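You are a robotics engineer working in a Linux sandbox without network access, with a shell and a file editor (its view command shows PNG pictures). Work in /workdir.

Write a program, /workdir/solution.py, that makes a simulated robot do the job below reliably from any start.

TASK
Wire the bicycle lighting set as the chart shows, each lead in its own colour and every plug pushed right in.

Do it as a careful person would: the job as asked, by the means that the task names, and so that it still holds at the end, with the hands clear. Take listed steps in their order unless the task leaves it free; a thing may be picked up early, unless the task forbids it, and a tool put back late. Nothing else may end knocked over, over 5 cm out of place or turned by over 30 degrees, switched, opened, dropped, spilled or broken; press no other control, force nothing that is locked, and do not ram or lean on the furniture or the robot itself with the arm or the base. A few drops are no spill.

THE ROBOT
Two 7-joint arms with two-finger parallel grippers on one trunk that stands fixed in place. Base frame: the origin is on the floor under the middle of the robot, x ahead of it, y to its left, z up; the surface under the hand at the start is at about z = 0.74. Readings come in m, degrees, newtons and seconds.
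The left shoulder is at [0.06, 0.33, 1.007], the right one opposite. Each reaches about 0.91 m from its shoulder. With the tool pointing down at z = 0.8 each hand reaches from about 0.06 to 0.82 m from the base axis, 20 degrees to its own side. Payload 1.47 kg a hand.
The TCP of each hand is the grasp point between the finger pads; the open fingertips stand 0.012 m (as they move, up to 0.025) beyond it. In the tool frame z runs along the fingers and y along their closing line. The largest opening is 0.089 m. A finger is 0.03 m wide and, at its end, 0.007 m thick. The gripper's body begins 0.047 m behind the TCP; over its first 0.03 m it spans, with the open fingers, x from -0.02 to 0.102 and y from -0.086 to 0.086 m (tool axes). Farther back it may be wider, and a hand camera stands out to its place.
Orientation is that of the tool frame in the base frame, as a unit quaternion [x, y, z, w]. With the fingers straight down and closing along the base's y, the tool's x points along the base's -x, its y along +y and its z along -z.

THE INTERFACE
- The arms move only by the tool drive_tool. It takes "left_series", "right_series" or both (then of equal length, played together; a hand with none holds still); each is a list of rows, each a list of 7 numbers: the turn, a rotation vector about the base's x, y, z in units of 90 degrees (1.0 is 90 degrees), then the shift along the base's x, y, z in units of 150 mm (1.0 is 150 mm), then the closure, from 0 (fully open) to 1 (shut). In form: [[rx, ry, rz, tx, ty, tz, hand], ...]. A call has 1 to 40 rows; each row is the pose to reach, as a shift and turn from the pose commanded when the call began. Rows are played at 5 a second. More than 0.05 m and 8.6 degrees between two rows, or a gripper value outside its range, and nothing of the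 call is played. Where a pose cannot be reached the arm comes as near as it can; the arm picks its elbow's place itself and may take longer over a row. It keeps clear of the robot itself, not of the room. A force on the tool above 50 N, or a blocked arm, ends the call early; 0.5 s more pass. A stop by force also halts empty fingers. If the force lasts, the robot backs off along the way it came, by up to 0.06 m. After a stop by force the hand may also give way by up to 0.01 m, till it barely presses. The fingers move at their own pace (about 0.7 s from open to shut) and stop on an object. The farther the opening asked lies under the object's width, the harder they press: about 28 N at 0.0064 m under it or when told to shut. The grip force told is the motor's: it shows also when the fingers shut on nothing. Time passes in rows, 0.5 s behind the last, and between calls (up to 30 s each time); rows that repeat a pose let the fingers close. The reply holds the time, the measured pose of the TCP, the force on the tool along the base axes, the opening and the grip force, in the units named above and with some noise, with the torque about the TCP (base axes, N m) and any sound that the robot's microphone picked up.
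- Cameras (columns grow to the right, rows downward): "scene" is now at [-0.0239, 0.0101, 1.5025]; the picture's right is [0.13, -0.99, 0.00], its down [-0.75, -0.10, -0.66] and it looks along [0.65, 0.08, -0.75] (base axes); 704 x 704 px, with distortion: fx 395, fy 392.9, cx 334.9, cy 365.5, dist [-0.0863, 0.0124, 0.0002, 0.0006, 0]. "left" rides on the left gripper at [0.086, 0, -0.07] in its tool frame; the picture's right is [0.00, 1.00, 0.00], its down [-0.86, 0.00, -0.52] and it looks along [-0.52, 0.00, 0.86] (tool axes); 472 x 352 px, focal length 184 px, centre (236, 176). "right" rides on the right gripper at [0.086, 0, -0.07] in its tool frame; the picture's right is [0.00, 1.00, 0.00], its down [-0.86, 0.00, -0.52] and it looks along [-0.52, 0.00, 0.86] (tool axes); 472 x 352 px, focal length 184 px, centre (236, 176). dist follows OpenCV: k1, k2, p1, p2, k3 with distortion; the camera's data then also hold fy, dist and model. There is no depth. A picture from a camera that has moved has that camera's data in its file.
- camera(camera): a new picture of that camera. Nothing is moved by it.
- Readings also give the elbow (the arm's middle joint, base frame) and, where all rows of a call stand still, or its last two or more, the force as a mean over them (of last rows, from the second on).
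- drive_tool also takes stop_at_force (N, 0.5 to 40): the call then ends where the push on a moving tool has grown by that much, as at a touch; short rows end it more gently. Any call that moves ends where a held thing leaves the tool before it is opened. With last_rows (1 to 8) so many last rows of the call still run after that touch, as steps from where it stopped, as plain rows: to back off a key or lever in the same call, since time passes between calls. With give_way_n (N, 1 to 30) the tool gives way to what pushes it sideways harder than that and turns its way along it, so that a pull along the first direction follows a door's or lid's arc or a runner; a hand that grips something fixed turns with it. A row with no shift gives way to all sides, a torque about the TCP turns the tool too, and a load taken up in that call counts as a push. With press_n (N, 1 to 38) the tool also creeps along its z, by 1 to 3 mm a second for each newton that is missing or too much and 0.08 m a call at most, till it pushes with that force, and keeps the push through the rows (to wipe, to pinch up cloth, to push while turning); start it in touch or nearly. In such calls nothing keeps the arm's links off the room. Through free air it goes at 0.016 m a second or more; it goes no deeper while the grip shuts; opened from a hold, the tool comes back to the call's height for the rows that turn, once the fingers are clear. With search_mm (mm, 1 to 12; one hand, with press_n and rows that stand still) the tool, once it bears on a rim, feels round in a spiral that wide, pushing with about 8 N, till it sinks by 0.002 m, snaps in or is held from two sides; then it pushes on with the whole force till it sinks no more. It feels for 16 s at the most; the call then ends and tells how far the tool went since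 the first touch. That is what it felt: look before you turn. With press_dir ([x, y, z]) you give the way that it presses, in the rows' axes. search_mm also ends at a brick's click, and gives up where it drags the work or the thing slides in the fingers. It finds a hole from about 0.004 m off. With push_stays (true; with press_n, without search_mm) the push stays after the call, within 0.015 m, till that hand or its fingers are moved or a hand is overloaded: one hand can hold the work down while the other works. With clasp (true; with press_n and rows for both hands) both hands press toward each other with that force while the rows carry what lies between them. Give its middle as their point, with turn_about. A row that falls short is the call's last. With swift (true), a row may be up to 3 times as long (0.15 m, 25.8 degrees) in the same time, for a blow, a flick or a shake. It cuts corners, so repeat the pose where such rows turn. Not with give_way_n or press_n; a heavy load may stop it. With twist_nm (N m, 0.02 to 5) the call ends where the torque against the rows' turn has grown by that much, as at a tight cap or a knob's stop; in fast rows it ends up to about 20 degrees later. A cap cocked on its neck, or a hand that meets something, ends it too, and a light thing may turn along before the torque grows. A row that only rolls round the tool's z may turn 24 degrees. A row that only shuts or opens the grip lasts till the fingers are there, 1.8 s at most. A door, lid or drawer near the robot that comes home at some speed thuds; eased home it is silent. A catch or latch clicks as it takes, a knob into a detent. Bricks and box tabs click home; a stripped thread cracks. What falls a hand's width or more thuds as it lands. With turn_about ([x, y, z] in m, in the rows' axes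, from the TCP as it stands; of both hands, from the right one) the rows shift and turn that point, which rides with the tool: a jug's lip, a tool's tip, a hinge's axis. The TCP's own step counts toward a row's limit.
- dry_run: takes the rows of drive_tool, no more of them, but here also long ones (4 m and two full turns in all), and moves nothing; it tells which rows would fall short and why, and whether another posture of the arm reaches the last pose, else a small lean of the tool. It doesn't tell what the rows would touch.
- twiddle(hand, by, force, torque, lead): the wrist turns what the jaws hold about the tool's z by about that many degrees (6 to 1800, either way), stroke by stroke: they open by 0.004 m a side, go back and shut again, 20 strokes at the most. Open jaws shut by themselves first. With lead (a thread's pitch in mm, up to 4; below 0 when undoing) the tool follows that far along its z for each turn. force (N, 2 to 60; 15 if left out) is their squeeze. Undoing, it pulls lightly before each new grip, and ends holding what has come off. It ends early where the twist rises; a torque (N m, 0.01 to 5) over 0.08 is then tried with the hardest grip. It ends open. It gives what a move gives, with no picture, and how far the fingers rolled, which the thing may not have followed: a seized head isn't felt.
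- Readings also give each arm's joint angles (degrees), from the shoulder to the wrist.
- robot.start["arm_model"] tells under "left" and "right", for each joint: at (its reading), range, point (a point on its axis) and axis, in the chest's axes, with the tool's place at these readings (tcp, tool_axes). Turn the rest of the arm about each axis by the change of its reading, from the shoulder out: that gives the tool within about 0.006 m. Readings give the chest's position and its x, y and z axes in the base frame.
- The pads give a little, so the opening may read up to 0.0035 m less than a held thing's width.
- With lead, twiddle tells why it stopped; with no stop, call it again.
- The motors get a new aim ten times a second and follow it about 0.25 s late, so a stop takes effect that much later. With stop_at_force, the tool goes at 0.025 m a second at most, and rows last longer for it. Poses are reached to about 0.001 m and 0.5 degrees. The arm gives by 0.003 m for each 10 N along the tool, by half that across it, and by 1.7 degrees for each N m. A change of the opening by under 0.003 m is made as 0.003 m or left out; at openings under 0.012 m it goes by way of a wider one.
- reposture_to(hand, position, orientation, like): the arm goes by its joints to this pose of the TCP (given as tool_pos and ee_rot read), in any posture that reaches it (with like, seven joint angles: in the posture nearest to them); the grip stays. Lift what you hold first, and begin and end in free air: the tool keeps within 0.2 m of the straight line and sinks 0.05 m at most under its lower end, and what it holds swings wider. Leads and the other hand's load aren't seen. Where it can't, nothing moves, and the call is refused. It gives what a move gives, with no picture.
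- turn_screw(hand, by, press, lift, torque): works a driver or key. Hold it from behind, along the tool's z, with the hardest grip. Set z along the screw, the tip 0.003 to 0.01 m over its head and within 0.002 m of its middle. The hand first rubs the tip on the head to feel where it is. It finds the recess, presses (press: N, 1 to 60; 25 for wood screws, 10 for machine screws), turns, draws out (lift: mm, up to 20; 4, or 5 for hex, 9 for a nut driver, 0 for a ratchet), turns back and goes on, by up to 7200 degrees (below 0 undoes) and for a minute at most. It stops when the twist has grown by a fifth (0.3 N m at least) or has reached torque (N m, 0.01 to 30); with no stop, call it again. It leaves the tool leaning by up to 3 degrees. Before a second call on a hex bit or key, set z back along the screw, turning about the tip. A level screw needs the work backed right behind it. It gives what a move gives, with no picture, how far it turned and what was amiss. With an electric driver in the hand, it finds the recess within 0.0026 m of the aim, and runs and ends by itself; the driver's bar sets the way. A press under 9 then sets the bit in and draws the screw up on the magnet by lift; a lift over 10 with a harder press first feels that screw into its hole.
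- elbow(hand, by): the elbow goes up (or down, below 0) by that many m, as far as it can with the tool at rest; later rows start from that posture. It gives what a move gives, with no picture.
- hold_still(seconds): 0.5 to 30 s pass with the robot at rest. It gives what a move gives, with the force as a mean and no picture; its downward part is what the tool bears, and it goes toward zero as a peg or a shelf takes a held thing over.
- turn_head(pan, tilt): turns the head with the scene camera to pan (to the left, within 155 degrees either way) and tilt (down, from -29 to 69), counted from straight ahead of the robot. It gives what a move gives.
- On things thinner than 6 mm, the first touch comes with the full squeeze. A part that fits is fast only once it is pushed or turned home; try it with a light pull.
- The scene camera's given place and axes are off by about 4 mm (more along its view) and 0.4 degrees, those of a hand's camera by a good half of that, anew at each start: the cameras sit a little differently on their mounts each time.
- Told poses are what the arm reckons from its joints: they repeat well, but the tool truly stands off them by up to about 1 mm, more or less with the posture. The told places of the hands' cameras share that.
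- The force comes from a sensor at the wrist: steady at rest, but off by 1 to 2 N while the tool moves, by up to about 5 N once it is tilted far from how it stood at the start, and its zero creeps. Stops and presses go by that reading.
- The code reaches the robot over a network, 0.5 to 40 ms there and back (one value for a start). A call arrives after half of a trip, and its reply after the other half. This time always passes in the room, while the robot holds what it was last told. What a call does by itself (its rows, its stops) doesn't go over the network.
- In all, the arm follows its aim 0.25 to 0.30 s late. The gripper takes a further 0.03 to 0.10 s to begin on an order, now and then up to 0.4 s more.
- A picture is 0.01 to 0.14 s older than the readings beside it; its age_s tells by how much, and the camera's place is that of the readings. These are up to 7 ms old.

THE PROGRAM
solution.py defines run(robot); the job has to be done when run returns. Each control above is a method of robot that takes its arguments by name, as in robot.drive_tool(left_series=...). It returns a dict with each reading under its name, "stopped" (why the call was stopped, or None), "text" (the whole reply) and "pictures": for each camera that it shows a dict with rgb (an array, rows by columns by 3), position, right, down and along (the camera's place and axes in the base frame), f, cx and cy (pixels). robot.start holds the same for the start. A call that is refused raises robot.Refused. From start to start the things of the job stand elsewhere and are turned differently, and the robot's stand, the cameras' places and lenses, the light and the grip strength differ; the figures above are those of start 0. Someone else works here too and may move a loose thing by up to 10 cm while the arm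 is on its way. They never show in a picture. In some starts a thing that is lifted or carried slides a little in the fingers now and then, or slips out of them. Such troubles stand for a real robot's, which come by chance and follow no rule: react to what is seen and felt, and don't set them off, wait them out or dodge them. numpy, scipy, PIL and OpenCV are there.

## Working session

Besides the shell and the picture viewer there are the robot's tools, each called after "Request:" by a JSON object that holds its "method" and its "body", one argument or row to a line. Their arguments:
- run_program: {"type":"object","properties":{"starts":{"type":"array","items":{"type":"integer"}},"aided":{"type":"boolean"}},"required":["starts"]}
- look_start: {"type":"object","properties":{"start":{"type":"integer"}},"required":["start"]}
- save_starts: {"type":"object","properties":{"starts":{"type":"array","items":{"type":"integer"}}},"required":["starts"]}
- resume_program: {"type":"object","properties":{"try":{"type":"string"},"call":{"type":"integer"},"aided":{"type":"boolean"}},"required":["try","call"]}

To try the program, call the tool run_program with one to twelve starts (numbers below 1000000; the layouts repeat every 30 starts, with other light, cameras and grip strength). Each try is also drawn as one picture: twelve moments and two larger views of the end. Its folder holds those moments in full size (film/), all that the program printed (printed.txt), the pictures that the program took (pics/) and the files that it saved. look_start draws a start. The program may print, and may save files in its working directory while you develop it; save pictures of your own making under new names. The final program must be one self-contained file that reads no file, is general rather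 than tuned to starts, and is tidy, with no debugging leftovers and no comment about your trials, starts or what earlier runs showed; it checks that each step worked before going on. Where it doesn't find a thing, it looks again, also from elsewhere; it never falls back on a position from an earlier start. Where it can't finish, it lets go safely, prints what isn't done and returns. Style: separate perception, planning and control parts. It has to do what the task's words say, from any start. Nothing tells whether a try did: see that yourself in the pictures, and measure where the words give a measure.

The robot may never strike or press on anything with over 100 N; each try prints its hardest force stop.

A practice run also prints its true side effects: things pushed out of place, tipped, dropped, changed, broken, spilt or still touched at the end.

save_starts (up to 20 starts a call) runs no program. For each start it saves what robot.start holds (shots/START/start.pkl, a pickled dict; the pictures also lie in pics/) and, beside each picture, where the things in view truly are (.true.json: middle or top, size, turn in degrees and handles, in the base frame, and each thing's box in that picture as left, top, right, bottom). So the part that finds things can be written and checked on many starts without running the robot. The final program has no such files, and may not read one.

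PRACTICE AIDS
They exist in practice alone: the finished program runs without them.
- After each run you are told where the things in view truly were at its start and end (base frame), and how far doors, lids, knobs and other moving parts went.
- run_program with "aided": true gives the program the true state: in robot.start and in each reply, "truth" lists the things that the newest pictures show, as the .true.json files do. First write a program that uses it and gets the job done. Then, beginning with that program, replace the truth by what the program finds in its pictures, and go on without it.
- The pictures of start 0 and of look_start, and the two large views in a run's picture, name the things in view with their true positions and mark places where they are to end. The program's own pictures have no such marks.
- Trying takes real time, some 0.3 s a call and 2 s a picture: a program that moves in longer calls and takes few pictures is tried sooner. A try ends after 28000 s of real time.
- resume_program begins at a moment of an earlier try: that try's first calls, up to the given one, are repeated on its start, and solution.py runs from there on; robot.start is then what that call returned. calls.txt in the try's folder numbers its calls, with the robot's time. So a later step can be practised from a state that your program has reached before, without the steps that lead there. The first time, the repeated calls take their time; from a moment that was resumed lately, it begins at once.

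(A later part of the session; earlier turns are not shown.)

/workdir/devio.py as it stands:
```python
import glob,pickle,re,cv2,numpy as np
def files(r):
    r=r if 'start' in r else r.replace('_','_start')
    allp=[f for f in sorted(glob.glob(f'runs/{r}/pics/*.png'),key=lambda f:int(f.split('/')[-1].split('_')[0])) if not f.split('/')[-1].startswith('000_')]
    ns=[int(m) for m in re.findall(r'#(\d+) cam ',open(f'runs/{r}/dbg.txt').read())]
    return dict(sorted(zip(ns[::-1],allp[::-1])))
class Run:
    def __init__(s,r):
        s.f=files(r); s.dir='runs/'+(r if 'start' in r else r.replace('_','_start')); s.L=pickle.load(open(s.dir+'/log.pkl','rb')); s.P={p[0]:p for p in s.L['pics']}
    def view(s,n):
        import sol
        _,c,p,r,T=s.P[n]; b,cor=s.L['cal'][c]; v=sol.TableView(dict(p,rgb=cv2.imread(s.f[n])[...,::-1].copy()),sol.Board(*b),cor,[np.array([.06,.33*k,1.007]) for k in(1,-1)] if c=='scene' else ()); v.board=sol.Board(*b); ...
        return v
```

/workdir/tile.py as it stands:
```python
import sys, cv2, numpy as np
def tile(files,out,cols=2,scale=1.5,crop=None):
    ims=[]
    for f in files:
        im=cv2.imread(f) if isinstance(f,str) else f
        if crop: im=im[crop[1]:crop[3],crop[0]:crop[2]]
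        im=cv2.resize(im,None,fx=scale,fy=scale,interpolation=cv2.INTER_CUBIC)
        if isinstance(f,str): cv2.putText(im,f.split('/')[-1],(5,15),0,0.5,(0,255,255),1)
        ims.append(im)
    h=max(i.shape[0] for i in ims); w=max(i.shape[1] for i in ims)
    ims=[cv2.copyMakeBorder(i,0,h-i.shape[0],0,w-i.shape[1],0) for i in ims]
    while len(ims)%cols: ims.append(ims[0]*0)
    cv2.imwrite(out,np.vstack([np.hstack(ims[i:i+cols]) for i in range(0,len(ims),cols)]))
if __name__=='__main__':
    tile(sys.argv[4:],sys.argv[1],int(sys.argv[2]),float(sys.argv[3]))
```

```bash
cd /workdir; sed -n 330,670p src/b_perc.py
```

```text
def read_chart(view, board):
    return next(filter(None, (read_card(view, pose) for pose in find_cards(view, board))), None)


def label_ink(view, board, socket):
    across, up = np.meshgrid(np.arange(0.033, -0.033, -0.0004), np.arange(0.034, 0.011, -0.0004))
    return view.sample(view.rgb, board.point(0, SOCKET_ALONG[socket] + across, up)).min(2)


# ---- plugs and cords -------------------------------------------------------

def outline(poses, eye):
    """Points on the outlines of plugs as seen from `eye`, their outward normals and weights."""
    centres, axes = poses[:, :3], heading_axes(poses[:, 3], poses[:, 4])
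    sight = unit(np.einsum("nij,nj->ni", axes, centres - eye))
    core = PLUG_HALF - PLUG_ROUNDING
    points, normals, weights = [], [], []
    for axis, count in enumerate((7, 4, 3)):
        edge = np.eye(3)[axis]
        across = np.cross(edge, sight)
        for normal in (unit(across), -unit(across)):
            corner = np.sign(normal) * core + PLUG_ROUNDING * normal
            places = [corner + t * core * edge for t in np.linspace(-0.9, 0.9, count)]
            if axis == 0:
                places += [t * edge + radius * normal for t, radius in PLUG_TAIL]
            points += places
            normals += [normal] * len(places)
            weights += [np.linalg.norm(across, axis=1) * core[axis] / count] * len(places)
    points, normals, weights = (np.stack(part, 1) for part in (points, normals, weights))
    return centres[:, None] + points @ axes, normals @ axes, weights / weights.sum(1, keepdims=True)


def plug_contrast(views, colour, poses, band):
    """How much more of the colour lies just inside these plugs' outlines than just outside."""
    total = 0
    for view in views:
        points, normals, weights = outline(poses, view.position)
        step = normals * max(band, 1.2 * view.pixel_size(poses[0, :3]))
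        mask = view.mask(colour)
        contrast = view.sample(mask, points - step) - view.sample(mask, points + step)
        total = total + (contrast * weights).sum(1)
    return total / len(views)


def fit_plug(views, colour, plug, steps):
    return climb(lambda poses, band: plug_contrast(views, colour, poses, band), plug.numbers, steps,
                 bands=(0.002, 0, 0, 0))


def plug_score(view, colour, plug):
    """How well the colour fills this plug's body and no more: near 1 for a plug, 0.3 for a cord."""
    forward = plug.axes[0]
    across = unit(np.cross(forward, plug.position - view.position))
    spots = grid(np.linspace(-0.012, 0.012, 7), (-0.0045, 0, 0.0045))
    body = view.sample(view.mask(colour), plug.position + spots @ np.array([forward, across]))
    points, normals, weights = outline(plug.numbers[None], view.position)
    around = view.sample(view.mask(colour), points + 0.004 * normals)
    return float(body.mean() - (around * weights).sum())


def cord_behind(view, colour, plug):
    """How plainly a cord of its colour runs on from this plug's tail (0 to 1)."""
    back, bend = np.meshgrid(np.arange(0.002, 0.03, 0.002), np.linspace(-14, 14, 15))
    spots = np.stack([-PLUG_TIP - back, bend * back ** 2, -0.1 * back], -1)
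    return float(view.sample(view.mask(colour), plug.position + spots @ plug.axes).mean(1).max())


def find_plugs(view, board, colour):
    """The plugs of this colour that seem to lie on the table, each with a score, best first."""
    depth, along = np.meshgrid(np.arange(-TABLE_FRONT - 0.02, -0.018, 0.002),
                               np.arange(-TABLE_HALF_WIDTH, TABLE_HALF_WIDTH, 0.002))
    points = board.point(depth, along, PLUG_HALF[2])
    bulk = blur(view.sample(view.mask(colour), points), 2.2)
    tops = (bulk == cv2.dilate(bulk, np.ones((7, 7)))) & (bulk > 0.25)
    tops &= cv2.erode(bulk, np.ones((17, 17))) < 0.4 * bulk
    shifts = np.arange(-3, 4) * 0.003
    found = []
    for spot in points[tops][np.argsort(-bulk[tops])[:8]]:
        trials = grid(shifts, shifts, [0], np.arange(-180, 180, 12), [0]) + np.r_[spot, 0, 0]
        contrast = plug_contrast([view], colour, trials, 0.003)
        rough = Pose(*trials[contrast.argmax()])
        opposite = np.where(abs(wrap(trials[:, 3] - rough.yaw)) > 120, contrast, -1)
        ways = [fit_plug([view], colour, guess, (0.002, 0.002, 0, 5, 0))
                for guess in (rough, Pose(*trials[opposite.argmax()]))]
        plug = max(ways, key=lambda way: plug_contrast([view], colour, way.numbers[None], 0.002)[0]
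                   + 0.3 * cord_behind(view, colour, way))
        found.append((plug_score(view, colour, plug), plug))
    plugs = []
    for score, plug in sorted(found, key=lambda pair: -pair[0]):
        if board.local(plug.position)[0] < -0.012 and all(plug.distance(p) > 0.013 for _, p in plugs):
            plugs.append((score, plug))
    return plugs


def measure_plug(views, colour, rough):
    """A plug's pose from several views; level on the table unless it plainly isn't."""
    trials = np.array([(*views[0].on_level(rough.position, z), rough.yaw, pitch)
                       for z in np.arange(PLUG_REST_Z, TABLE_Z + 0.06, 0.002)
                       for pitch in range(-40, 41, 10)])
    free = Pose(*trials[plug_contrast(views, colour, trials, 0.002).argmax()])
    free = fit_plug(views, colour, free, (0.001, 0.001, 0.0015, 3, 4))
    raised = free.z - PLUG_REST_Z + PLUG_HALF[0] * abs(np.sin(np.radians(free.pitch))) > 0.0025
    if raised and free.z > PLUG_REST_Z:
        return free
    return fit_plug(views, colour, replace(free, z=PLUG_REST_Z, pitch=0), (0.002, 0.002, 0, 4, 0))


def seating_gap(view, colour, seat):
    """How far the plug in a socket stands out from its seat; None if no such plug is there."""
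    gaps = np.arange(-0.003, 0.013, 0.00025)
    trials = seat.numbers - np.outer(gaps, np.r_[seat.axes[0], 0, 0])
    gap = float(gaps[plug_contrast([view], colour, trials, 0).argmax()])
    return gap if plug_score(view, colour, seat.shifted(ahead=-gap)) > 0.4 else None


def trace_cord(view, colour, plug, length):
    """Points along a plug's cord, CORD_STEP apart, as far as it can be followed."""
    width = 2 * int(0.012 / view.pixel_size(plug.position)) + 1
    own, other = (np.clip(2 * cv2.morphologyEx(mask, cv2.MORPH_TOPHAT, np.ones((width, width))), 0, 1)
                  for mask in (view.mask(colour), view.others(colour)))
    turns = np.arange(-24, 25, 4)
    spread = np.outer(np.arange(-2, 3) * 0.001, plug.axes[1])
    paths = (plug.position - PLUG_TIP * plug.axes[0] + spread)[:, None]
    headings, bends, scores = np.full(5, plug.yaw + 180.0), np.zeros(5), np.zeros(5)
    seen, tail_height = np.zeros((5, 1)), paths[0, 0, 2] - CORD_Z
    for step in range(1, int(length / CORD_STEP) + 1):
        heading = headings[:, None] + turns
        points = paths[:, -1:] + CORD_STEP * heading_axes(heading, 0)[..., 0, :]
        points[..., 2] = CORD_Z + tail_height * np.cos(min(step * CORD_STEP / 0.12, 1) * np.pi / 2) ** 2
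        gaps = np.linalg.norm(points[:, :, None, :2] - paths[:, None, :-6, :2], axis=3)
        evidence = view.sample(own, points) * (gaps.min(2, initial=1) > 0.005)
        score = (scores[:, None] + np.maximum(evidence, 0.4 * view.sample(other, points))
                 - ((turns - 0.6 * bends[:, None]) / 22) ** 2)
        ranking = np.argsort(-score.ravel())
        cells = np.round(np.dstack([points[..., :2] / 0.002, heading / 10])) @ (1, 2 ** 12, 2 ** 24)
        firsts = np.sort(np.unique(cells.ravel()[ranking], return_index=True)[1])
        kept = np.unravel_index(ranking[firsts[:120]], score.shape)
        paths = np.concatenate([paths[kept[0]], points[kept][:, None]], 1)
        seen = np.c_[seen[kept[0]], evidence[kept]]
        headings, bends, scores = heading[kept], turns[kept[1]], score[kept]
    return paths[0][:max(np.cumsum(seen[0] - 0.25).argmax(), 3) + 1]


def plug_ahead(cord):
    """The plug that the last points of a traced lead would be."""
    way = unit(cord[-1] - cord[-4])
    return Pose(*(cord[-1] - 0.012 * way)[:2], PLUG_REST_Z, bearing(way))


def facing(view, colour, plug):
    """A plug, turned round if its cord leaves at the other end."""
    ways = [plug, fit_plug([view], colour, turned_round(plug), (0.002, 0.002, 0, 5, 0))]
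    cords = [trace_cord(view, colour, way, 0.1) for way in ways]
    ahead, behind = (view.sample(view.mask(colour), cord[2:]).sum() for cord in cords[::-1])
    return ways[int(ahead > 2 * behind)]


@dataclass
class Lead:
    """A lead as it lies: its cord runs from the first end to the second."""
    colour: str
    ends: list                      # the poses of its two plugs
    sockets: list                   # for each end, the socket that it is in, or None
    hidden: list                    # for each end, whether it is only inferred from the cord
    cord: np.ndarray

    @property
    def loose(self):
        return [end for end in (0, 1) if self.sockets[end] is None]

    @cached_property
    def points(self):
        """Along the whole lead, from pin to pin."""
        first, second = (end.position + np.outer(np.arange(0.024, -0.02, -CORD_STEP), end.axes[0])
                         for end in self.ends)
        return np.vstack([first, self.cord, second[::-1]])

    @property
    def turning(self):
        """1 if it bends to the left on its way from the first end, else -1."""
        points = self.points - self.points[0]
        return 1 if cross(points[:-1], points[1:]).sum() > 0 else -1


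def bare_end(view, board, colour):
    """Where a cord of this colour ends, when none of its plugs shows; None if no cord does."""
    tries = grid(np.arange(-TABLE_FRONT, -0.03, 0.004), np.arange(-0.58, 0.58, 0.004), [0.002])
    points = board.point(*tries.T)
    points = points[np.argsort(-view.sample(view.mask(colour), points))[:3000:10]]
    axes = heading_axes(np.arange(0, 180, 10), 0)
    lines = points[:, None, None] + np.linspace(-0.015, 0.015, 7)[:, None] * axes[:, None, 0]
    left, middle, right = (view.sample(view.mask(colour), lines + aside * axes[:, None, 1]).mean(2)
                           for aside in (0.008, 0, -0.008))
    ridge = middle - np.maximum(left, right)
    best, turn = np.unravel_index(ridge.argmax(), ridge.shape)
    if ridge.max() < 0.25:
        return None
    start = Pose(*points[best], 10 * turn).shifted(ahead=PLUG_TIP)
    return plug_ahead(trace_cord(view, colour, start, CORD_LENGTH))


def find_lead(view, board, colour, seated):
    """The lead of this colour, which is plugged into the sockets `seated`; None if it isn't seen."""
    ends = [board.seat(socket) for socket in seated]
    for score, plug in find_plugs(view, board, colour) if len(ends) < 2 else ():
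        within_reach = all(plug.distance(end) < CORD_LENGTH + 2 * PLUG_TIP for end in ends)
        at_edge = board.local(plug.position)[0] < 0.01 - TABLE_FRONT    # a cord looks thick there
        if score > (0.62 if at_edge else 0.38) and within_reach and len(ends) < 2:
            ends.append(facing(view, colour, plug))
    sockets, hidden = (list(seated) + [None, None])[:2], [len(ends) < 1, len(ends) < 2]
    ends = ends or [bare_end(view, board, colour)]
    if ends[0] is None:
        return None
    if len(ends) == 1:
        cord = trace_cord(view, colour, ends[0], CORD_LENGTH + 0.06)
        return Lead(colour, [ends[0], plug_ahead(cord)], sockets, hidden, cord[:max(len(cord) - 6, 2)])
    first, second = (trace_cord(view, colour, end, 0.65 * CORD_LENGTH) for end in ends)
    lengths = (np.arange(len(first))[:, None] + np.arange(len(second))) * CORD_STEP
    gaps = np.linalg.norm(first[:, None] - second, axis=2)
    i, j = np.unravel_index((gaps + 0.2 * abs(lengths + gaps - CORD_LENGTH)).argmin(), gaps.shape)
    bridge = np.linspace(first[i], second[j], int(gaps[i, j] / CORD_STEP) + 2)[:-1]
    return Lead(colour, ends, sockets, hidden, np.vstack([first[:i], bridge, second[j::-1]]))


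def crossings(view, lead, other):
    """For each place where two leads cross: how surely `other` is the upper one (-1 to 1)."""
    mine, theirs = (view.on_level(each.points, CORD_Z) for each in (lead, other))
    a, b = np.diff(mine[:, :2], axis=0)[:, None], np.diff(theirs[:, :2], axis=0)
    between = theirs[:-1, :2] - mine[:-1, None, :2]
    area = cross(a, b) + 1e-15
    s, t = cross(between, b) / area, cross(between, a) / area
    looks = np.array([np.median(view.sample(view.balanced, each.cord), 0) - 1 for each in (lead, other)])

    def showing(which, place, way):
        """The least share of a lead's colour along its way through a place."""
        spots = grid(np.arange(-0.006, 0.0061, 0.001), np.arange(-0.002, 0.0021, 0.001))
        colours = view.sample(view.balanced, place + spots @ np.array([(*way, 0), (-way[1], way[0], 0)]))
        return ((colours - 1) @ np.linalg.pinv(looks))[:, which].reshape(13, 5).max(1).min()

    found = []
    for i, j in zip(*np.nonzero((s >= 0) & (s < 1) & (t >= 0) & (t < 1))):
        place = mine[i] + s[i, j] * (mine[i + 1] - mine[i])
        upper = showing(1, place, unit(b[j])) - showing(0, place, unit(a[i, 0]))
        found.append(float(np.clip(3 * upper, -1, 1)))
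    return found


class Layout:
    """The leads as they lie at one moment, and the free room between them."""

    CELL = 0.003

    def __init__(self, scene, board, leads):
        self.scene, self.board, self.leads = scene, board, leads
        self._room = {}

    def room(self, colour, points):
        """How far these points are from the nearest lead of another colour."""
        corner = np.array([-TABLE_FRONT - 0.12, -TABLE_HALF_WIDTH])
        if colour not in self._room:
            depth, along = np.meshgrid(np.arange(corner[0], -0.02, self.CELL),
                                       np.arange(corner[1], TABLE_HALF_WIDTH, self.CELL), indexing="ij")
            seen = self.scene.sample(self.scene.others(colour), self.board.point(depth, along, 0.002))
            free = np.uint8((seen < 0.33) | (depth < 0.01 - TABLE_FRONT))
            for lead in self.leads.values():
                if lead.colour != colour:
                    cells = (self.board.local(lead.points)[:, :2] - corner) / self.CELL
                    cv2.polylines(free, [np.int32(np.round(cells[:, ::-1]))], False, 0)
            self._room[colour] = cv2.distanceTransform(free, cv2.DIST_L2, 5) * self.CELL
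        cells = np.round((self.board.local(points)[..., :2] - corner) / self.CELL).astype(int)
        cells = np.clip(cells, 0, np.array(self._room[colour].shape) - 1)
        return self._room[colour][cells[..., 0], cells[..., 1]]

    def lies_over(self, upper, lower):
        """How surely one lead lies over another somewhere (-1 to 1)."""
        return max(crossings(self.scene, self.leads[lower], self.leads[upper]), default=-1)


def measure_cord(views, colour, rough):
    """The pose of the piece of cord near `rough`, from several views; None if there is none."""
    tries = grid(np.arange(-0.018, 0.0181, 0.001), np.arange(-0.03, 0.04, 0.001), np.arange(-30, 31, 6))
    middles = rough.position + tries[:, :1] * rough.axes[1]
    middles[:, 2] = CORD_Z + tries[:, 1]
    axes = heading_axes(rough.yaw + tries[:, 2], 0)
    points = middles[:, None] + np.linspace(-0.01, 0.01, 7)[:, None] * axes[:, None, 0]
    ridges = []
    for view in views:
        mask = blur(view.mask(colour), 1)
        left, middle, right = (view.sample(mask, points + aside * axes[:, None, 1]).mean(1)
                               for aside in (0.004, 0, -0.004))
        ridges.append(middle - (left + right) / 2)
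    scores = (np.min(ridges, 0) + np.mean(ridges, 0)) / 2
    best = (scores - 3 * abs(tries[:, 1])).argmax()
    return Pose(*middles[best], rough.yaw + tries[best, 2]) if np.min(ridges, 0)[best] > 0.15 else None


@dataclass(frozen=True)
class Surroundings:
    """What lies where the fingers are to go for a thing."""
    covered: bool                   # something runs right over it
    high: bool                      # something passes beside it, higher than its top
    low: bool                       # something lies beside it, lower than its top


def surroundings(views, colour, pose, radius):
    """Look round a plug or a piece of cord for places that show the same lead in all views."""
    heights = np.arange(CORD_Z, pose.z + 0.05, 0.002)
    spots = grid(np.arange(-0.017, 0.0171, 0.001), np.arange(-0.0175, 0.018, 0.001), heights)
    points = spots @ heading_axes(pose.yaw, 0) + (pose.x, pose.y, 0)
    shows = {each: np.array([view.sample(view.mask(each), points) > 0.4 for view in views])
             for each in COLOURS}
    own = shows.pop(colour)
    hidden = own & (spots[:, 2] < pose.z)
    foreign = np.any([(seen | hidden).all(0) & (seen.sum(0) >= 2) for seen in shows.values()], 0)
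    own = own.all(0) & (abs(spots[:, 1]) > max(radius + 0.004, 0.008))

    def levels(filled):
        """For each spot on the table, the middle height of what is over it; nan if nothing is."""
        filled = filled.reshape(-1, len(heights))
        return np.where(filled.any(1), filled @ heights / np.maximum(filled.sum(1), 1), np.nan)

    def present(found):
        return bool(found.sum() >= 8)

    left, level, top = spots[::len(heights), 1], levels(foreign | own), pose.z + radius
    own_over = levels(own) > top - 0.002
    return Surroundings(
        covered=(present((level > top) & (abs(left) < 0.005))
                 or present(own_over & (left > 0)) and present(own_over & (left < 0))),
        high=present(level > top + 0.003),
        low=present((level <= top + 0.003) & (level > pose.z - radius - 0.008)))
```

```bash
cd /workdir; cat dev.py stub.py build.sh ed.py lg.py show.py; ls runs
```

```text
"""Dev wrapper: logs calls and perception results of sol.py to dbg.txt / log.pkl"""
import sys,pickle,time,traceback,builtins,importlib.util,shutil,os,re
import numpy as np
def fmt(x):
    n=type(x).__name__
    if n=='Pose': return f'({x.x*1000:.1f},{x.y*1000:.1f},{x.z*1000:.1f} y{x.yaw:.1f} p{x.pitch:.1f})'
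    if n=='Grip': return f'Grip({x.ahead*1000:.1f},{x.up*1000:.1f},p{x.pitch:.1f})'
    if n=='Posture': return f'{x.side}{x.wrist}/{x.swivel}'
    if n=='Shift': return f'Shift({x.colour} {fmt(x.posture)} {fmt(x.place)} end {fmt(x.path[-1])})'
    if n=='Board': return f'Board({x.x*1000:.1f},{x.y*1000:.1f},{x.yaw:.2f})'
    if n=='Lead': return f'{x.colour}[{fmt(x.ends)} {x.sockets} {"".join("H" if h else "-" for h in x.hidden)} n{len(x.cord)}]'
    if n=='Arm': return x.side
    if n in('View','TableView'): return f'V{getattr(x,"idx","")}'
    if isinstance(x,(float,np.floating)): return f'{x:.4g}'
    if isinstance(x,np.ndarray): return np.array2string(x,precision=4,suppress_small=True,max_line_width=300) if x.size<10 else f'arr{x.shape}'
    if isinstance(x,dict): return 'pic' if 'rgb' in x else '{'+', '.join(f'{k}:{fmt(v)}' for k,v in x.items())+'}'
    if isinstance(x,(list,tuple)): return '['+', '.join(fmt(v) for v in x[:6])+']'
    if n in('Job','Planner','Layout'): return ''
    if hasattr(x,'__dataclass_fields__'): return n+'('+', '.join((v.colour if type(v).__name__=='Lead' else fmt(v)) for v in (getattr(x,k) for k in x.__dataclass_fields__))+')'
    return str(x)
class Proxy:
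    def __init__(s,robot,out): s.r=robot; s.out=out; s.start=robot.start; s.Refused=robot.Refused; s.n=0; s.pics=[]; s.last=robot.start; s.truth=None
    def __getattr__(s,name):
        f=getattr(s.r,name)
        def call(**kw):
            s.n+=1
            try: r=f(**kw)
            except s.Refused as e: s.out(f'  #{s.n} {name} REFUSED {e}'); raise
            if name=='camera':
                c=kw['camera']; p=r['pictures'][c]; p['idx']=s.n; s.truth=r.get('truth') or []
                s.pics.append((s.n,c,{k:v for k,v in p.items() if k!='rgb'},{k:v for k,v in s.last.items() if k not in('pictures','text','truth','arm_model')},s.truth))
                s.out(f'  #{s.n} cam {c}')
            elif name=='dry_run': s.out(f'  #{s.n} dry',[(k,str(v)[:200]) for k,v in r.items() if 'short' in k])
            else:
                s.last=r; side=kw.get('hand') or ('left' if 'left_series' in kw else 'right')
                opts={k[:5]:(np.round(v).astype(int).tolist() if k=='like' else v) for k,v in kw.items() if k in('stop_at_force','press_n','search_mm','like')}
                s.out(f'  #{s.n} t{r["t"]:.0f} {name[:5]} {side[0]} {opts or ""} p',(np.array(r[side+'_tool_pos'])*1000).round(1).tolist(),'F',r[side+'_wrist_force'],'w',round(r[side+'_grip_width']*1000,1),'J',np.round(r[side+'_joint angles']).astype(int)[[0,1,2,3,6]].tolist(),r.get('heard') or '',r['stopped'] or '')
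            return r
        return call
def restore(sol,P,run,n):
    """Job as it was in try `run` at call n"""
    d='/workdir/runs/'+run.replace('_','_start'); L=pickle.load(open(d+'/log.pkl','rb')); num=int(run.split('_')[1].split('-')[0])
    st=L.get('start') or pickle.load(open(f'/workdir/shots/{num}/start.pkl','rb'))
    P.start=dict(P.start,**{k:st[k] for k in('arm_model','chest axes','chest position')}); P.n=n
    J=sol.Job(P)
    for k,a in J.arms.items(): a.board=sol.Board(*L['cal'][k][0]); a.correction=L['cal'][k][1]; a.closure=1-a.opening/.089
    J.board=sol.Board(*L['cal']['scene'][0]); J.head_correction=L['cal']['scene'][1]
    J.chart=dict(red=(3,0),white=(4,2),green=(5,1),blue=(6,10),yellow=(7,9),orange=(8,11))
    if 'seated' in L: J.seated=set(max((k,v) for k,v in L['seated'] if k<=n)[1])
    else:
        txt=open(d+'/dbg.txt').read(); txt=txt[:txt.index(f'#{n} ')]
        for l in txt.split('\n'):
            m=re.match(r'plug_in \[, \w+, \w+, (\d+)',l)
            if m: cur=int(m.group(1))
            if 'plug is in' in l: J.seated.add(cur)
    return J
def run(robot,hook=None,main=None):
    shutil.copy('/workdir/sol.py','sol_used.py')
    spec=importlib.util.spec_from_file_location('sol','sol_used.py'); sol=importlib.util.module_from_spec(spec); sys.modules['sol']=sol; spec.loader.exec_module(sol)
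    f=open('dbg.txt','w'); out=lambda *a:print(*a,file=f,flush=True)
    P=Proxy(robot,out); recs=[]; said=[]; seated=[(0,())]; job=[]
    def pr(*a): out('>>>',*a); said.append(f'#{P.n} '+' '.join(map(str,a)))
    sol.print=pr
    def trace(owner,name,before=False,extra=None):
        if owner is None or not hasattr(owner,name): return
        fn=getattr(owner,name)
        def w(*a,**k):
            if job: seated.append((P.n,tuple(job[0].seated)))
            if before: out(f'{name}',fmt(list(a)))
            r=fn(*a,**k)
            if not before: out(f'{name}',fmt(list(a)),'->',fmt(r),extra(a,r) if extra else '')
            return r
        setattr(owner,name,w)
    def tr(colour,p):
        T=[t for t in P.truth or [] if t['name']==colour+' plug']
        if not T or p is None: return ''
        t=min(T,key=lambda t:np.linalg.norm(t['centre']-p.position)); return f'TRUTH err {((p.position-t["centre"])@p.axes.T*1000).round(1)} yaw {t["yaw"]+90} tilt {t["tilt"]} z {t["centre"][2]}'
    vi=sol.View.__init__
    def vinit(s,p,*a): vi(s,p,*a); s.idx=p.get('idx')
    sol.View.__init__=vinit
    exec(open('/workdir/dev_trace.py').read(),dict(trace=trace,sol=sol,tr=tr,out=out,fmt=fmt,P=P,recs=recs,np=np))
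    ji=sol.Job.__init__
    def jinit(s,r): ji(s,r); job.append(s)
    sol.Job.__init__=jinit
    if hook: hook(sol,P,out)
    t=time.time()
    try: main(sol,P,out) if main else sol.run(P)
    except Exception: out(traceback.format_exc()); print(traceback.format_exc()[-600:])
    J=job[0]; cal={k:(tuple(vars(a.board).values()) if a.board else None,a.correction) for k,a in J.arms.items()}
    cal['scene']=(tuple(vars(J.board).values()) if J.board else None,J.head_correction)
    pickle.dump(dict(pics=P.pics,cal=cal,grips=recs,seated=seated,start={k:P.start[k] for k in('arm_model','chest axes','chest position')}),open('log.pkl','wb'))
    again=[s for s in said if 'again' in s]; print(len(again),'setbacks;',[s[:60] for s in again[-3:]],said[-1:],'calls',P.n,'real',round(time.time()-t),'sim',P.last['t'])
import sys; sys.path.insert(0,'/workdir')
import dev
def run(robot): dev.run(robot)
cd /workdir; cat src/*.py > sol.py
def edit(p,*pairs):
    s=open(p).read()
    for a,b in pairs:
        assert s.count(a)==1,(p,a,s.count(a))
        s=s.replace(a,b)
    open(p,'w').write(s)
def between(p,a,b,new):
    s=open(p).read(); i=s.index(a); j=s.index(b,i) if b else len(s)
    open(p,'w').write(s[:i]+new+s[j:])
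import sys,re
r=sys.argv[1].replace('_','_start'); lo,hi=[int(x) for x in (sys.argv[2:4] or (0,99999))]
n=0; scene=0; line=''
for l in open(f'runs/{r}/dbg.txt'):
    m=re.match(r'\s+#(\d+) ',l)
    if m:
        n=int(m.group(1))
        if 'cam scene' in l: scene=n
        f=re.search(r'F \[(.*?)\]',l)
        if lo<=n<=hi and f and 'press' not in l and max(abs(float(x)) for x in f.group(1).split(','))>12 and 'snap' not in l: line+=f' [F#{n} {f.group(1)}]'
        continue
    if not lo<=n<=hi: continue
    if l.startswith(('wire','shift','place','inspect')):
        print(line); l=re.sub(r'\.\d| p-?0','',l.strip()); line=f'S{scene} '+l.replace('wire [, Wiring','W').replace('shift [, Shift','S').replace('place [, Placing','P').replace(')]','')
    elif l.startswith('>>>'): line+=' => '+l[4:].strip().replace('trying again: ','')[:45]
    elif l.startswith('surroundings'): line+=' '+''.join(c for c,v in zip('CHL',re.findall('True|False',l)) if v=='True')
    elif l.startswith('reach_down') and float(l.split('->')[1])>.0015: line+=' short%.1f'%(1e3*float(l.split('->')[1]))
    elif l.startswith('push_home'): line+=' '+l.split('->')[1].strip()
    elif l.startswith('seating_gap') and len(sys.argv)>4: line+=' gap'+l.split('->')[1].strip()
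print(line)
import sys,cv2
from tile import tile
from devio import files
a=sys.argv[1:]; o={'-c':'4','-s':'1','-x':''}
for k in o:
    if k in a: i=a.index(k); o[k]=a[i+1]; del a[i:i+2]
ims=[]
for x in a:
    r,cs=x.split(':'); F=files(r)
    for c in cs.split(','):
        lo,hi=(c.split('-')*2)[:2]
        for n,f in F.items():
            if int(lo)<=n<=int(hi) and ('-' not in c or 'scene' not in f):
                im=cv2.imread(f)
                if 'scene' in f: im=cv2.resize(im[270:550,120:580],(472,352),interpolation=cv2.INTER_CUBIC)
                if o['-x']: x0,y0,x1,y1=[int(v) for v in o['-x'].split(',')]; im=im[y0:y1,x0:x1]
                im=cv2.resize(im,None,fx=float(o['-s']),fy=float(o['-s']),interpolation=cv2.INTER_CUBIC)
                cv2.putText(im,f'{r}:{n}',(3,13),0,0.45,(0,255,255),1); ims.append(im)
tile(ims,'v/a.png',int(o['-c']),1); print(len(ims))
003_start0
004_start0
005_start0
006_start0
006_start12
006_start22
007_start0
008_start0
008_start12
008_start22
008_start3
009_start3
010_start0
010_start1
010_start12
010_start2
010_start22
010_start3
010_start4
010_start5
011_start10
011_start11
011_start12
011_start13
011_start14
011_start2
011_start4
011_start5
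011_start6
011_start7
011_start8
011_start9
012_start15
012_start16
012_start17
012_start18
012_start19
012_start20
012_start21
012_start23
012_start24
012_start25
012_start26
012_start9
013_start27
013_start28
013_start29
014_start3009
014_start3045
014_start3076
014_start3090
014_start3121
014_start3152
014_start3183
014_start3214
014_start3245
014_start3276
014_start3307
014_start3338
015_start3090
016_start108077
016_start219408
016_start330739
016_start40020
016_start442070
016_start51370
016_start553401
016_start62711
016_start664732
016_start74052
016_start85393
016_start96734
023_start120013
023_start135019
023_start150023
023_start165024
023_start180025
023_start195026
023_start210027
023_start225028
023_start240029
023_start255009
023_start270004
023_start285022
024_start240029
025_start240029
026_start240029
027_start240029
028_start240029
```

```bash
cd /workdir; python lg.py 023_270004 0 99999 g; cat dev_trace.py; grep -n "push_home\|draw_back" runs/023_start270004/dbg.txt
```

```text
 => chart: 1 - red - DYNAMO => chart: 2 - white - SPEEDOMETER => chart: 3 - green - BATTERY => chart: 4 - blue - HORN => chart: 5 - yellow - FRONT LAMP => chart: 6 - orange - REAR LAMP
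S41 S(yellow right0/20 (490,71,742 y-147) end (391,-30,773 y-124) 
S65 W(yellow, left0/20, (590,-4,746 y5), 7  True short [-0.1 -0.7 -0.1] gap0.0005 => yellow plug is in
S97 W(yellow, right0/20, (579,-102,746 y-25), 9  True short [-0.5 -0.4  0. ] gap-0.00025 => yellow plug is in
S130 W(orange, right0/20, (597,-140,746 y-0), 8  True short [ 0.2 -0.4 -0.1] gap2.602e-18 => orange plug is in
S162 W(orange, right0/58, (600,-204,746 y-29), 11  True short [-0.8 -0.5  0.3] gap-0.00025 => orange plug is in
S192 S(blue left1/20 (419,273,742 y-99) end (341,93,773 y-82) 
S216 W(blue, right0/20, (545,95,746 y12), 10  True short [-0.4 -0.4 -0.2] gap-0.00025 => blue plug is in
S248 W(blue, left0/20, (489,134,746 y85), 6  True short [-0.2 -0.5  0.3] gap2.602e-18 => blue plug is in
S280 S(red left0/20 (480,10,742 y101) end (431,234,773 y67) 
S304 W(red, left0/72, (630,288,746 y15), 0  True short [-1.3 -0.4  0.9] gap-0.00025 => red plug is in
S338 P(red, left1/-40, (620,202,746 y-38), (629,239,746 y-19) 
S362 W(red, left0/72, (631,239,746 y-29), 3  True short [-0.5 -0.4  0.3] gap-0.00025 => red plug is in
S395 S(white left0/20 (337,338,742 y122) end (381,14,773 y118) 
S419 W(white, left0/40, (547,118,746 y14), 2  True short [ 0.2 -0.6  0. ] gap-0.00025 => white plug is in
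S451 W(white, left0/72, (590,28,746 y-41), 4 H False short [-1.5 -0.4  1.4] gap0.00425 False short [-2.1 -0.5  2.1] gap0.003 => white plug is in
S508 S(green right1/20 (406,-339,742 y107) end (418,-148,773 y172) 
S532 W(green, left0/40, (413,47,746 y74), 1  True short [-0.3 -0.5  0.4] gap-0.0005 => green plug is in
S565 P(green, right0/20, (546,61,746 y-58), (584,44,746 y-9) 
S589 P(green, left1/-40, (602,53,746 y-58), (614,59,746 y-29) 
S613 W(green, left0/72, (615,60,746 y-36), 5  True short [-2.7 -0.4  2. ] gap0.00325 short9.1 gap0.001 => green plug is in
S613 inspect [] gap-0.0005 gap-0.00025 gap0.0005 gap-0.0005 gap0.0035 False short [-2.  -0.5  2.5] gap0.0025 gap0.00075 gap-0.00025 gap0.0005 gap-0.0005 gap0.00025 gap-0.00025 gap-0.00075 => all leads are in
for n in('calibrate','seating_gap','measure_cord','surroundings'): trace(sol,n)
trace(sol,'measure_plug',extra=lambda a,r:tr(a[1],r))
trace(sol.Planner,'order'); trace(sol.Planner,'putting_back')
trace(sol.Job,'survey',extra=lambda a,r:' '.join(fmt(l) for l in r.leads.values() if l.loose))
for n in('wire','place','shift','inspect','let_go'): trace(sol.Job,n,True)
trace(sol.Job,'pick')
trace(sol.Job,'push_home',extra=lambda a,r:'short %s'%(((a[2].position-a[1].pose.position)*1000).round(1)))
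trace(sol.Arm,'reach_down')
112:push_home [, left, (687.9,-1.3,801.0 y0.1 p6.0)] -> True short [-0.1 -0.7 -0.1]
155:push_home [, right, (688.9,-110.2,801.5 y0.0 p6.1)] -> True short [-0.5 -0.4  0. ]
197:push_home [, right, (689.5,-35.2,801.1 y0.0 p6.0)] -> True short [ 0.2 -0.4 -0.1]
237:push_home [, right, (688.9,-300.2,801.2 y0.0 p6.3)] -> True short [-0.8 -0.5  0.3]
309:push_home [, right, (689.0,-205.2,801.1 y0.0 p6.1)] -> True short [-0.4 -0.4 -0.2]
351:push_home [, left, (688.5,32.7,801.1 y0.1 p6.1)] -> True short [-0.2 -0.5  0.3]
425:push_home [, left, (687.5,399.7,801.0 y0.1 p6.1)] -> True short [-1.3 -0.4  0.9]
499:push_home [, left, (688.2,134.7,800.8 y0.1 p6.0)] -> True short [-0.5 -0.4  0.3]
571:push_home [, left, (687.9,209.7,801.1 y0.1 p6.1)] -> True short [ 0.2 -0.6  0. ]
615:push_home [, left, (688.4,100.7,804.4 y0.1 p6.2)] -> False short [-1.5 -0.4  1.4]
638:push_home [, left, (688.0,100.7,801.2 y0.1 p6.0)] -> False short [-2.1 -0.5  2.1]
714:push_home [, left, (687.6,304.7,802.2 y0.1 p6.0)] -> True short [-0.3 -0.5  0.4]
819:push_home [, left, (687.5,66.7,801.0 y0.1 p6.1)] -> True short [-2.7 -0.4  2. ]
884:push_home [, left, (688.0,100.7,801.2 y0.1 p6.0)] -> False short [-2.  -0.5  2.5]
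```

```bash
cd /workdir; sed -n 580,660p runs/023_start270004/dbg.txt | cut -c1-230; sed -n 795,850p runs/023_start270004/dbg.txt | cut -c1-230; cat runs/023_start270004/printed.txt | tail -30
```

```text
  #451 cam scene
survey [] ->  white[[(694.4,209.8,780.0 y0.1 p0.0), (590.5,28.4,746.5 y-41.2 p0.0)] [2, None] -- n72] green[[(611.4,-317.8,746.5 y13.2 p0.0), (605.0,-254.5,746.5 y-8.0 p0.0)] [None, None] -- n74]
order [, ] -> [white, green] 
wire [, Wiring(white, left0/72, (590.5,28.4,746.5 y-41.2 p0.0), 4)]
  #452 t941 drive l  p [439.5, 599.9, 959.6] F [0.6, -0.3, -0.1] w 22.0 J [-63, -4, 28, 124, -149]  
  #453 t943 repos l {'like': [-11, 55, 72, 78, -52, 83, -162]} p [586.9, -4.3, 929.8] F [0.4, -0.3, -0.3] w 22.0 J [-9, 53, 70, 75, -164]  
  #454 t945 drive l  p [627.1, -3.5, 852.5] F [0.4, -0.1, -0.1] w 22.0 J [-4, 61, 63, 70, -167]  
  #455 t946 hold_ r  p [439.5, -599.9, 960.2] F [-0.4, 0.1, -0.6] w 22.0 J [-68, -5, 33, 124, -150]  
  #456 cam left
  #457 dry []
  #458 t948 drive l  p [625.4, 52.9, 827.9] F [0.4, -0.3, 0.0] w 22.0 J [-20, 59, 66, 89, -166]  
  #459 t949 hold_ r  p [439.5, -599.9, 960.2] F [-0.8, 0.8, -0.7] w 22.0 J [-68, -5, 33, 124, -150]  
  #460 cam left
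  #461 t951 drive l  p [565.4, -12.6, 827.8] F [0.5, -0.2, -0.2] w 22.0 J [-15, 56, 66, 95, -156]  
  #462 t952 hold_ r  p [439.5, -600.0, 960.2] F [-0.8, 0.5, -0.7] w 22.0 J [-68, -5, 33, 124, -150]  
  #463 cam left
measure_plug [[V456, V460, V463], white, (588.9,26.1,746.5 y-42.8 p0.0)] -> (589.0,26.3,746.5 y-42.4 p0.0) 
surroundings [[V456, V460, V463], white, (586.4,28.6,746.5 y-42.4 p0.0), 0.0065] -> Surroundings(False, True, False) 
  #464 t954 drive l  p [565.5, -12.5, 827.8] F [0.4, -0.1, 0.0] w 0.0 J [-15, 56, 66, 95, -156]  
  #465 t955 drive l  p [585.0, 30.2, 812.1] F [0.4, -0.3, -0.2] w 0.0 J [-21, 57, 66, 97, -159]  
  #466 t957 drive l {'stop_': 3} p [583.9, 30.7, 781.6] F [0.4, -0.2, -0.2] w 0.0 J [-20, 60, 64, 97, -159]  
  #467 t958 drive l  p [584.0, 30.7, 781.7] F [0.5, -0.1, -0.2] w 18.0 J [-20, 60, 64, 97, -159]  
  #468 t960 drive l {'stop_': 3.5} p [584.8, 30.0, 770.9] F [0.4, -0.2, 0.0] w 18.0 J [-19, 60, 62, 97, -158]  
reach_down [left, (584.5,30.4,770.7 y-42.4 p6.0), 0.018, 0.757] -> 0.000169 
  #469 t961 drive l  p [584.7, 30.0, 770.9] F [0.4, -0.3, 0.0] w 13.0 J [-19, 60, 62, 97, -158]  
pick [, Wiring(white, left0/72, (590.5,28.4,746.5 y-41.2 p0.0), 4), (698.1,100.7,780.0 y0.1 p0.0)] -> [left, Grip(3.0,-24.9,p-6.2)] 
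  #470 t970 drive l {'stop_': 5} p [666.3, 100.3, 805.1] F [0.0, -1.0, 0.0] w 13.3 J [-17, 57, 56, 84, -130]  
  #471 t971 drive l  p [674.6, 101.4, 804.3] F [-0.4, -1.6, -0.2] w 13.3 J [-16, 58, 55, 82, -131]  
  #472 t973 drive l  p [674.4, 99.9, 805.4] F [-0.2, -1.3, -0.2] w 13.3 J [-16, 58, 55, 82, -130]  
  #473 t975 drive l {'press': 10} p [683.8, 101.0, 804.7] F [-10.0, 2.5, 2.4] w 13.0 J [-14, 60, 55, 78, -132]  
  #474 t977 drive l {'press': 20} p [686.1, 100.8, 804.9] F [-20.5, 4.3, 5.3] w 13.0 J [-13, 60, 54, 76, -133]  
  #475 t980 drive l {'press': 32} p [687.8, 100.4, 804.5] F [-31.6, 8.5, 8.6] w 13.3 J [-12, 61, 54, 74, -134]  
  #476 t982 drive l {'press': 38} p [690.6, 100.4, 803.7] F [-36.8, 9.4, 9.5] w 13.3 J [-11, 62, 54, 72, -135]  
  #477 t984 drive l  p [690.2, 100.9, 803.2] F [-11.9, 2.0, 1.2] w 13.3 J [-13, 61, 54, 75, -134]  
  #478 t985 drive l  p [689.9, 101.1, 803.0] F [-2.4, -1.1, -2.7] w 13.3 J [-13, 60, 54, 76, -133]  
push_home [, left, (688.4,100.7,804.4 y0.1 p6.2)] -> False short [-1.5 -0.4  1.4]
  #479 t986 drive l {'stop_': 8} p [688.3, 101.3, 802.7] F [-2.1, -0.6, -1.4] w 13.0 J [-14, 60, 54, 77, -133]  stopped in row 3 (left hand): the force on the tool changed by as much as was asked; the commanded pose now lies on th
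  #480 t987 drive l {'stop_': 8} p [688.2, 101.3, 802.7] F [0.0, -0.7, -2.6] w 13.0 J [-14, 60, 54, 77, -133]  stopped in row 2 (left hand): the force on the tool changed by as much as was asked; the commanded pose now lies on the
  #481 t988 drive l  p [688.5, 100.5, 805.3] F [0.0, 0.2, -0.3] w 22.0 J [-14, 60, 54, 77, -133]  
  #482 t991 drive l {'stop_': 4} p [688.0, 101.4, 862.4] F [0.3, 0.0, -0.1] w 22.0 J [-14, 55, 56, 75, -135]  
  #483 t992 hold_ r  p [439.6, -600.0, 959.9] F [-0.1, 0.1, -0.5] w 22.0 J [-68, -5, 33, 124, -150]  
  #484 cam left
seating_gap [V484, white, (694.1,100.7,780.0 y0.1 p0.0)] -> 0.00425 
  #485 dry []
  #486 t994 drive l  p [683.7, 100.4, 861.4] F [0.2, 0.0, -0.1] w 22.0 J [-14, 55, 56, 76, -135]  
  #487 t995 drive l  p [684.0, 101.3, 853.3] F [0.1, -0.2, -0.1] w 22.0 J [-14, 55, 56, 77, -135]  
  #488 t996 drive l  p [683.4, 100.0, 823.0] F [0.2, 0.0, 0.1] w 22.0 J [-14, 57, 54, 78, -133]  
  #489 t997 drive l  p [683.4, 99.9, 823.1] F [0.3, -0.3, 0.1] w 22.0 J [-14, 57, 54, 78, -133]  
  #490 t999 drive l {'stop_': 3.5} p [684.4, 101.1, 801.4] F [0.4, -0.1, 0.0] w 22.0 J [-14, 59, 53, 78, -133]  
reach_down [left, (683.7,100.7,801.2 y0.1 p6.0), 0.022] -> 0.000237 
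  #491 t1000 drive l  p [684.3, 101.0, 801.3] F [0.2, -0.3, 0.1] w 13.3 J [-14, 59, 53, 78, -133]  
  #492 t1003 drive l {'press': 10} p [684.6, 100.9, 801.5] F [-10.6, 3.1, 3.6] w 13.3 J [-13, 59, 53, 78, -133]  
  #493 t1005 drive l {'press': 20} p [685.5, 100.9, 801.7] F [-20.3, 6.3, 6.7] w 13.3 J [-12, 60, 52, 76, -134]  
  #494 t1008 drive l {'press': 32} p [687.6, 100.7, 800.9] F [-31.5, 9.3, 10.1] w 13.3 J [-11, 60, 52, 74, -135]  
  #495 t1010 drive l {'press': 38} p [691.2, 100.7, 799.7] F [-38.2, 11.7, 10.3] w 13.3 J [-10, 61, 52, 72, -136]  
  #496 t1011 drive l  p [690.7, 100.9, 799.2] F [-8.1, 2.2, 0.4] w 13.3 J [-12, 60, 52, 75, -134]  
  #497 t1012 drive l  p [690.3, 101.1, 799.1] F [-3.5, 1.0, 0.1] w 13.3 J [-12, 60, 52, 76, -134]  
  #498 t1014 drive l  p [690.1, 101.2, 799.1] F [-2.2, -0.1, 0.1] w 13.3 J [-12, 60, 52, 76, -134]  
push_home [, left, (688.0,100.7,801.2 y0.1 p6.0)] -> False short [-2.1 -0.5  2.1]
  #499 t1015 drive l  p [690.2, 104.3, 799.4] F [-5.1, 4.3, -2.6] w 21.2 J [-12, 60, 52, 76, -134]  
  #500 t1016 drive l {'stop_': 4} p [690.1, 103.5, 805.3] F [-4.7, 1.9, -0.5] w 21.6 J [-12, 59, 52, 76, -134]  stopped in row 1 (left hand): the force on the tool changed by as much as was asked; the commanded pose now lies on th
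  #501 t1018 drive l {'stop_': 4} p [667.7, 107.7, 801.2] F [0.4, -1.7, 0.2] w 22.3 J [-17, 56, 53, 85, -132]  
  #502 t1019 drive l  p [667.4, 107.6, 800.8] F [0.3, -2.4, -0.6] w 35.3 J [-17, 56, 53, 85, -132]  
  #503 t1024 drive l {'stop_': 4} p [667.1, 110.9, 908.7] F [0.2, -0.2, 0.0] w 35.3 J [-17, 48, 58, 80, -136]  
  #504 t1026 hold_ r  p [439.7, -599.9, 960.1] F [-0.2, -0.1, -0.8] w 22.0 J [-68, -5, 33, 124, -150]  
  #505 cam left
seating_gap [V505, white, (694.1,100.7,780.0 y0.1 p0.0)] -> 0.003 
>>> white plug is in
  #506 t1027 drive l  p [622.9, 111.2, 930.2] F [0.2, -0.1, 0.2] w 35.3 J [-26, 41, 64, 91, -133]  
  #507 t1029 repos l {'like': [-75, -7, 40, 123, 5, 63, -153]} p [439.3, 600.8, 960.5] F [0.6, -0.5, 0.2] w 35.3 J [-68, -4, 33, 124, -149]  
  #508 cam scene
survey [] ->  green[[(611.4,-317.8,746.5 y13.2 p0.0), (604.3,-253.8,746.5 y-4.5 p0.0)] [None, None] -- n74]
order [, ] -> [green] 
shift [, Shift(green right1/20 (406.8,-339.9,742.0 y107.2 p0.0) end (418.9,-148.4,773.0 y172.2 p0.0))]
  #509 t1037 drive r  p [439.5, -600.1, 960.1] F [-0.2, 0.0, -0.7] w 14.8 J [-68, -5, 33, 124, -150]  
  #510 t1042 repos r {'like': [-14, -26, 20, 148, 10, 56, 72]} p [390.1, -287.8, 930.0] F [-0.4, 0.0, -0.9] w 14.8 J [-13, -26, 19, 147, 72]  
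  #511 t1044 drive r  p [390.3, -287.1, 849.8] F [-0.5, 0.2, -0.2] w 14.8 J [-13, -16, 21, 154, 73]  
  #512 t1045 hold_ r  p [390.4, -287.1, 849.9] F [-0.5, 0.2, -0.4] w 14.8 J [-13, -16, 21, 154, 73]  
  #513 cam right
  #514 dry []
  #515 t1046 drive r  p [359.6, -338.7, 825.4] F [-0.5, 0.5, -0.9] w 14.8 J [-15, -17, 12, 160, 58]  
  #620 t1277 drive l  p [643.0, 89.2, 828.2] F [-0.3, -0.1, 0.4] w 22.0 J [-24, 58, 65, 89, -164]  
  #621 t1279 hold_ r  p [440.1, -599.9, 960.1] F [-0.9, -0.2, -0.7] w 22.0 J [-70, -5, 35, 124, -150]  
  #622 cam left
  #623 t1280 drive l  p [593.7, 16.6, 828.0] F [-0.4, 0.1, 0.4] w 22.0 J [-17, 56, 65, 93, -154]  
  #624 t1282 hold_ r  p [439.9, -600.1, 960.1] F [-0.9, -0.1, -0.3] w 22.0 J [-70, -5, 35, 124, -150]  
  #625 cam left
measure_plug [[V618, V622, V625], green, (613.1,57.9,746.5 y-36.0 p0.0)] -> (613.0,58.1,746.5 y-35.7 p0.0) 
surroundings [[V618, V622, V625], green, (610.2,60.2,746.5 y-35.7 p0.0), 0.0065] -> Surroundings(False, False, False) 
  #626 t1283 drive l  p [608.6, 61.2, 819.1] F [-0.4, -0.2, 0.3] w 22.0 J [-23, 56, 65, 95, -158]  
  #627 t1284 drive l  p [608.1, 61.7, 790.2] F [-0.5, -0.2, 0.5] w 22.0 J [-22, 58, 62, 95, -156]  
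  #628 t1285 drive l  p [608.0, 61.6, 790.2] F [-0.4, -0.2, 0.5] w 22.0 J [-22, 58, 62, 95, -156]  
  #629 t1287 drive l {'stop_': 3.5} p [607.7, 62.2, 767.4] F [-0.2, 0.0, 0.4] w 22.0 J [-21, 60, 60, 96, -156]  
reach_down [left, (608.1,61.7,767.7 y-35.7 p6.0), 0.022, None] -> -0.000263 
  #630 t1288 drive l  p [607.7, 62.1, 767.5] F [-0.3, -0.3, 0.5] w 13.3 J [-21, 60, 60, 96, -156]  
pick [, Wiring(green, left0/72, (615.0,60.5,746.5 y-36.0 p0.0), 5), (698.2,66.7,780.0 y0.1 p0.0)] -> [left, Grip(4.4,-21.6,p-6.1)] 
  #631 t1296 drive l {'stop_': 5} p [665.4, 66.5, 801.7] F [-0.3, -0.3, 0.9] w 13.3 J [-12, 60, 55, 79, -128]  
  #632 t1297 drive l  p [673.7, 67.3, 801.5] F [-0.8, 0.1, 0.7] w 13.3 J [-11, 61, 55, 77, -129]  
  #633 t1298 drive l  p [673.6, 66.9, 801.6] F [-0.4, 0.8, 0.6] w 13.3 J [-11, 60, 55, 78, -129]  
  #634 t1300 drive l {'press': 10} p [682.5, 66.9, 801.7] F [-9.9, 4.3, 3.7] w 13.0 J [-10, 62, 54, 74, -130]  
  #635 t1303 drive l {'press': 20} p [684.3, 66.9, 801.9] F [-21.9, 8.9, 7.3] w 13.3 J [-9, 62, 54, 72, -131]  
  #636 t1305 drive l {'press': 32} p [690.5, 66.8, 799.4] F [-30.9, 11.3, 7.6] w 13.3 J [-7, 64, 54, 69, -133] snap 
  #637 t1307 drive l {'press': 32} p [690.6, 66.8, 799.4] F [-30.9, 11.5, 7.8] w 13.3 J [-7, 64, 54, 68, -133]  
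  #638 t1308 drive l  p [690.3, 67.0, 799.0] F [-7.4, 3.4, 0.5] w 13.3 J [-8, 63, 54, 71, -132]  
  #639 t1310 drive l  p [690.2, 67.1, 799.0] F [-2.0, 2.0, -4.3] w 13.3 J [-8, 63, 54, 71, -132]  
push_home [, left, (687.5,66.7,801.0 y0.1 p6.1)] -> True short [-2.7 -0.4  2. ]
  #640 t1312 drive l  p [690.1, 67.1, 799.2] F [-1.0, 1.0, 0.5] w 22.0 J [-8, 63, 54, 71, -132]  
  #641 t1313 drive l {'stop_': 4} p [689.8, 65.6, 809.5] F [-3.6, 0.1, 1.6] w 22.0 J [-8, 62, 54, 71, -132]  stopped in row 1 (left hand): the force on the tool changed by as much as was asked; the commanded pose now lies on the r
  #642 t1315 drive l {'stop_': 4} p [666.1, 68.7, 802.7] F [0.3, -0.2, 0.9] w 22.0 J [-12, 59, 54, 80, -128]  
  #643 t1316 drive l  p [666.1, 69.4, 803.0] F [-0.3, 0.4, 0.7] w 34.9 J [-12, 59, 54, 80, -128]  
  #644 t1321 drive l {'stop_': 4} p [665.6, 66.6, 909.2] F [-0.2, -0.1, 0.4] w 34.9 J [-11, 51, 58, 74, -133]  
  #645 t1322 hold_ r  p [440.0, -600.0, 960.0] F [-0.9, 0.4, -0.8] w 22.0 J [-70, -5, 35, 124, -150]  
  #646 cam left
seating_gap [V646, green, (694.2,66.7,780.0 y0.1 p0.0)] -> 0.00325 
  #647 dry []
  #648 t1324 drive l  p [684.6, 67.4, 861.1] F [-0.1, -0.2, 0.4] w 34.9 J [-9, 57, 57, 71, -133]  
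  #649 t1325 drive l  p [685.6, 66.3, 853.6] F [-0.1, -0.1, 0.5] w 34.9 J [-9, 58, 56, 71, -133]  
  #650 t1326 drive l  p [684.4, 66.4, 823.2] F [-0.3, -0.3, 0.5] w 34.9 J [-9, 60, 54, 72, -132]  
  #651 t1327 drive l  p [684.4, 66.4, 823.2] F [-0.3, -0.1, 0.4] w 22.0 J [-9, 60, 54, 72, -132]  
  #652 t1329 drive l {'stop_': 3.5} p [685.1, 66.6, 810.3] F [-0.3, 0.1, 2.3] w 22.0 J [-9, 61, 54, 73, -131]  stopped in row 6 (left hand): the force on the tool changed by as much as was asked; the commanded pose now lies on the
reach_down [left, (684.8,66.7,801.2 y0.1 p6.0), 0.022] -> 0.009137 
  #653 t1330 drive l  p [685.1, 66.6, 810.3] F [-0.3, 0.1, 2.1] w 22.0 J [-9, 61, 54, 73, -131]  
  #654 t1334 drive l {'stop_': 4} p [684.6, 67.0, 869.6] F [-0.2, 0.0, 0.5] w 22.0 J [-8, 56, 56, 70, -134]  
  #655 t1335 hold_ r  p [440.0, -599.9, 960.0] F [-1.0, -0.1, -0.5] w 22.0 J [-70, -5, 35, 124, -150]  
  #656 cam left
seating_gap [V656, green, (694.2,66.7,780.0 y0.1 p0.0)] -> 0.001 
>>> green plug is in
inspect []
  #657 t1337 drive l  p [621.9, 67.1, 929.8] F [0.0, -0.1, 0.4] w 22.0 J [-19, 44, 64, 86, -130]  
  #658 t1338 repos l {'like': [-75, -7, 40, 123, 5, 63, -153]} p [438.2, 601.0, 960.0] F [-0.2, -0.1, 0.2] w 22.0 J [-68, -5, 33, 124, -150]  
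  #659 t1341 repos l {'like': [-66, 37, 72, 103, -38, 69, -162]} p [621.6, 399.7, 929.5] F [-0.3, -0.2, 0.3] w 22.0 J [-65, 36, 71, 103, -162]  
  #660 t1343 drive l  p [688.0, 399.9, 862.1] F [0.0, -0.1, 0.2] w 22.0 J [-48, 49, 58, 88, -161]  
  #661 t1344 hold_ r  p [439.9, -600.0, 960.0] F [-0.5, 0.2, -0.5] w 22.0 J [-70, -5, 35, 124, -150]  
  #662 cam left
seating_gap [V662, red, (693.7,399.7,780.0 y0.1 p0.0)] -> -0.0005 
  #663 dry []
  #664 t1346 drive l  p [687.3, 304.3, 861.3] F [-0.1, 0.0, 0.4] w 22.0 J [-40, 48, 58, 90, -152]  
0 setbacks; [] ['#731 all leads are in'] calls 731 real 2153 sim 1422.0
```

```bash
cd /workdir; python show.py 023_270004:451,452-510 -c 4 -s 0.8
```

```text
6
```

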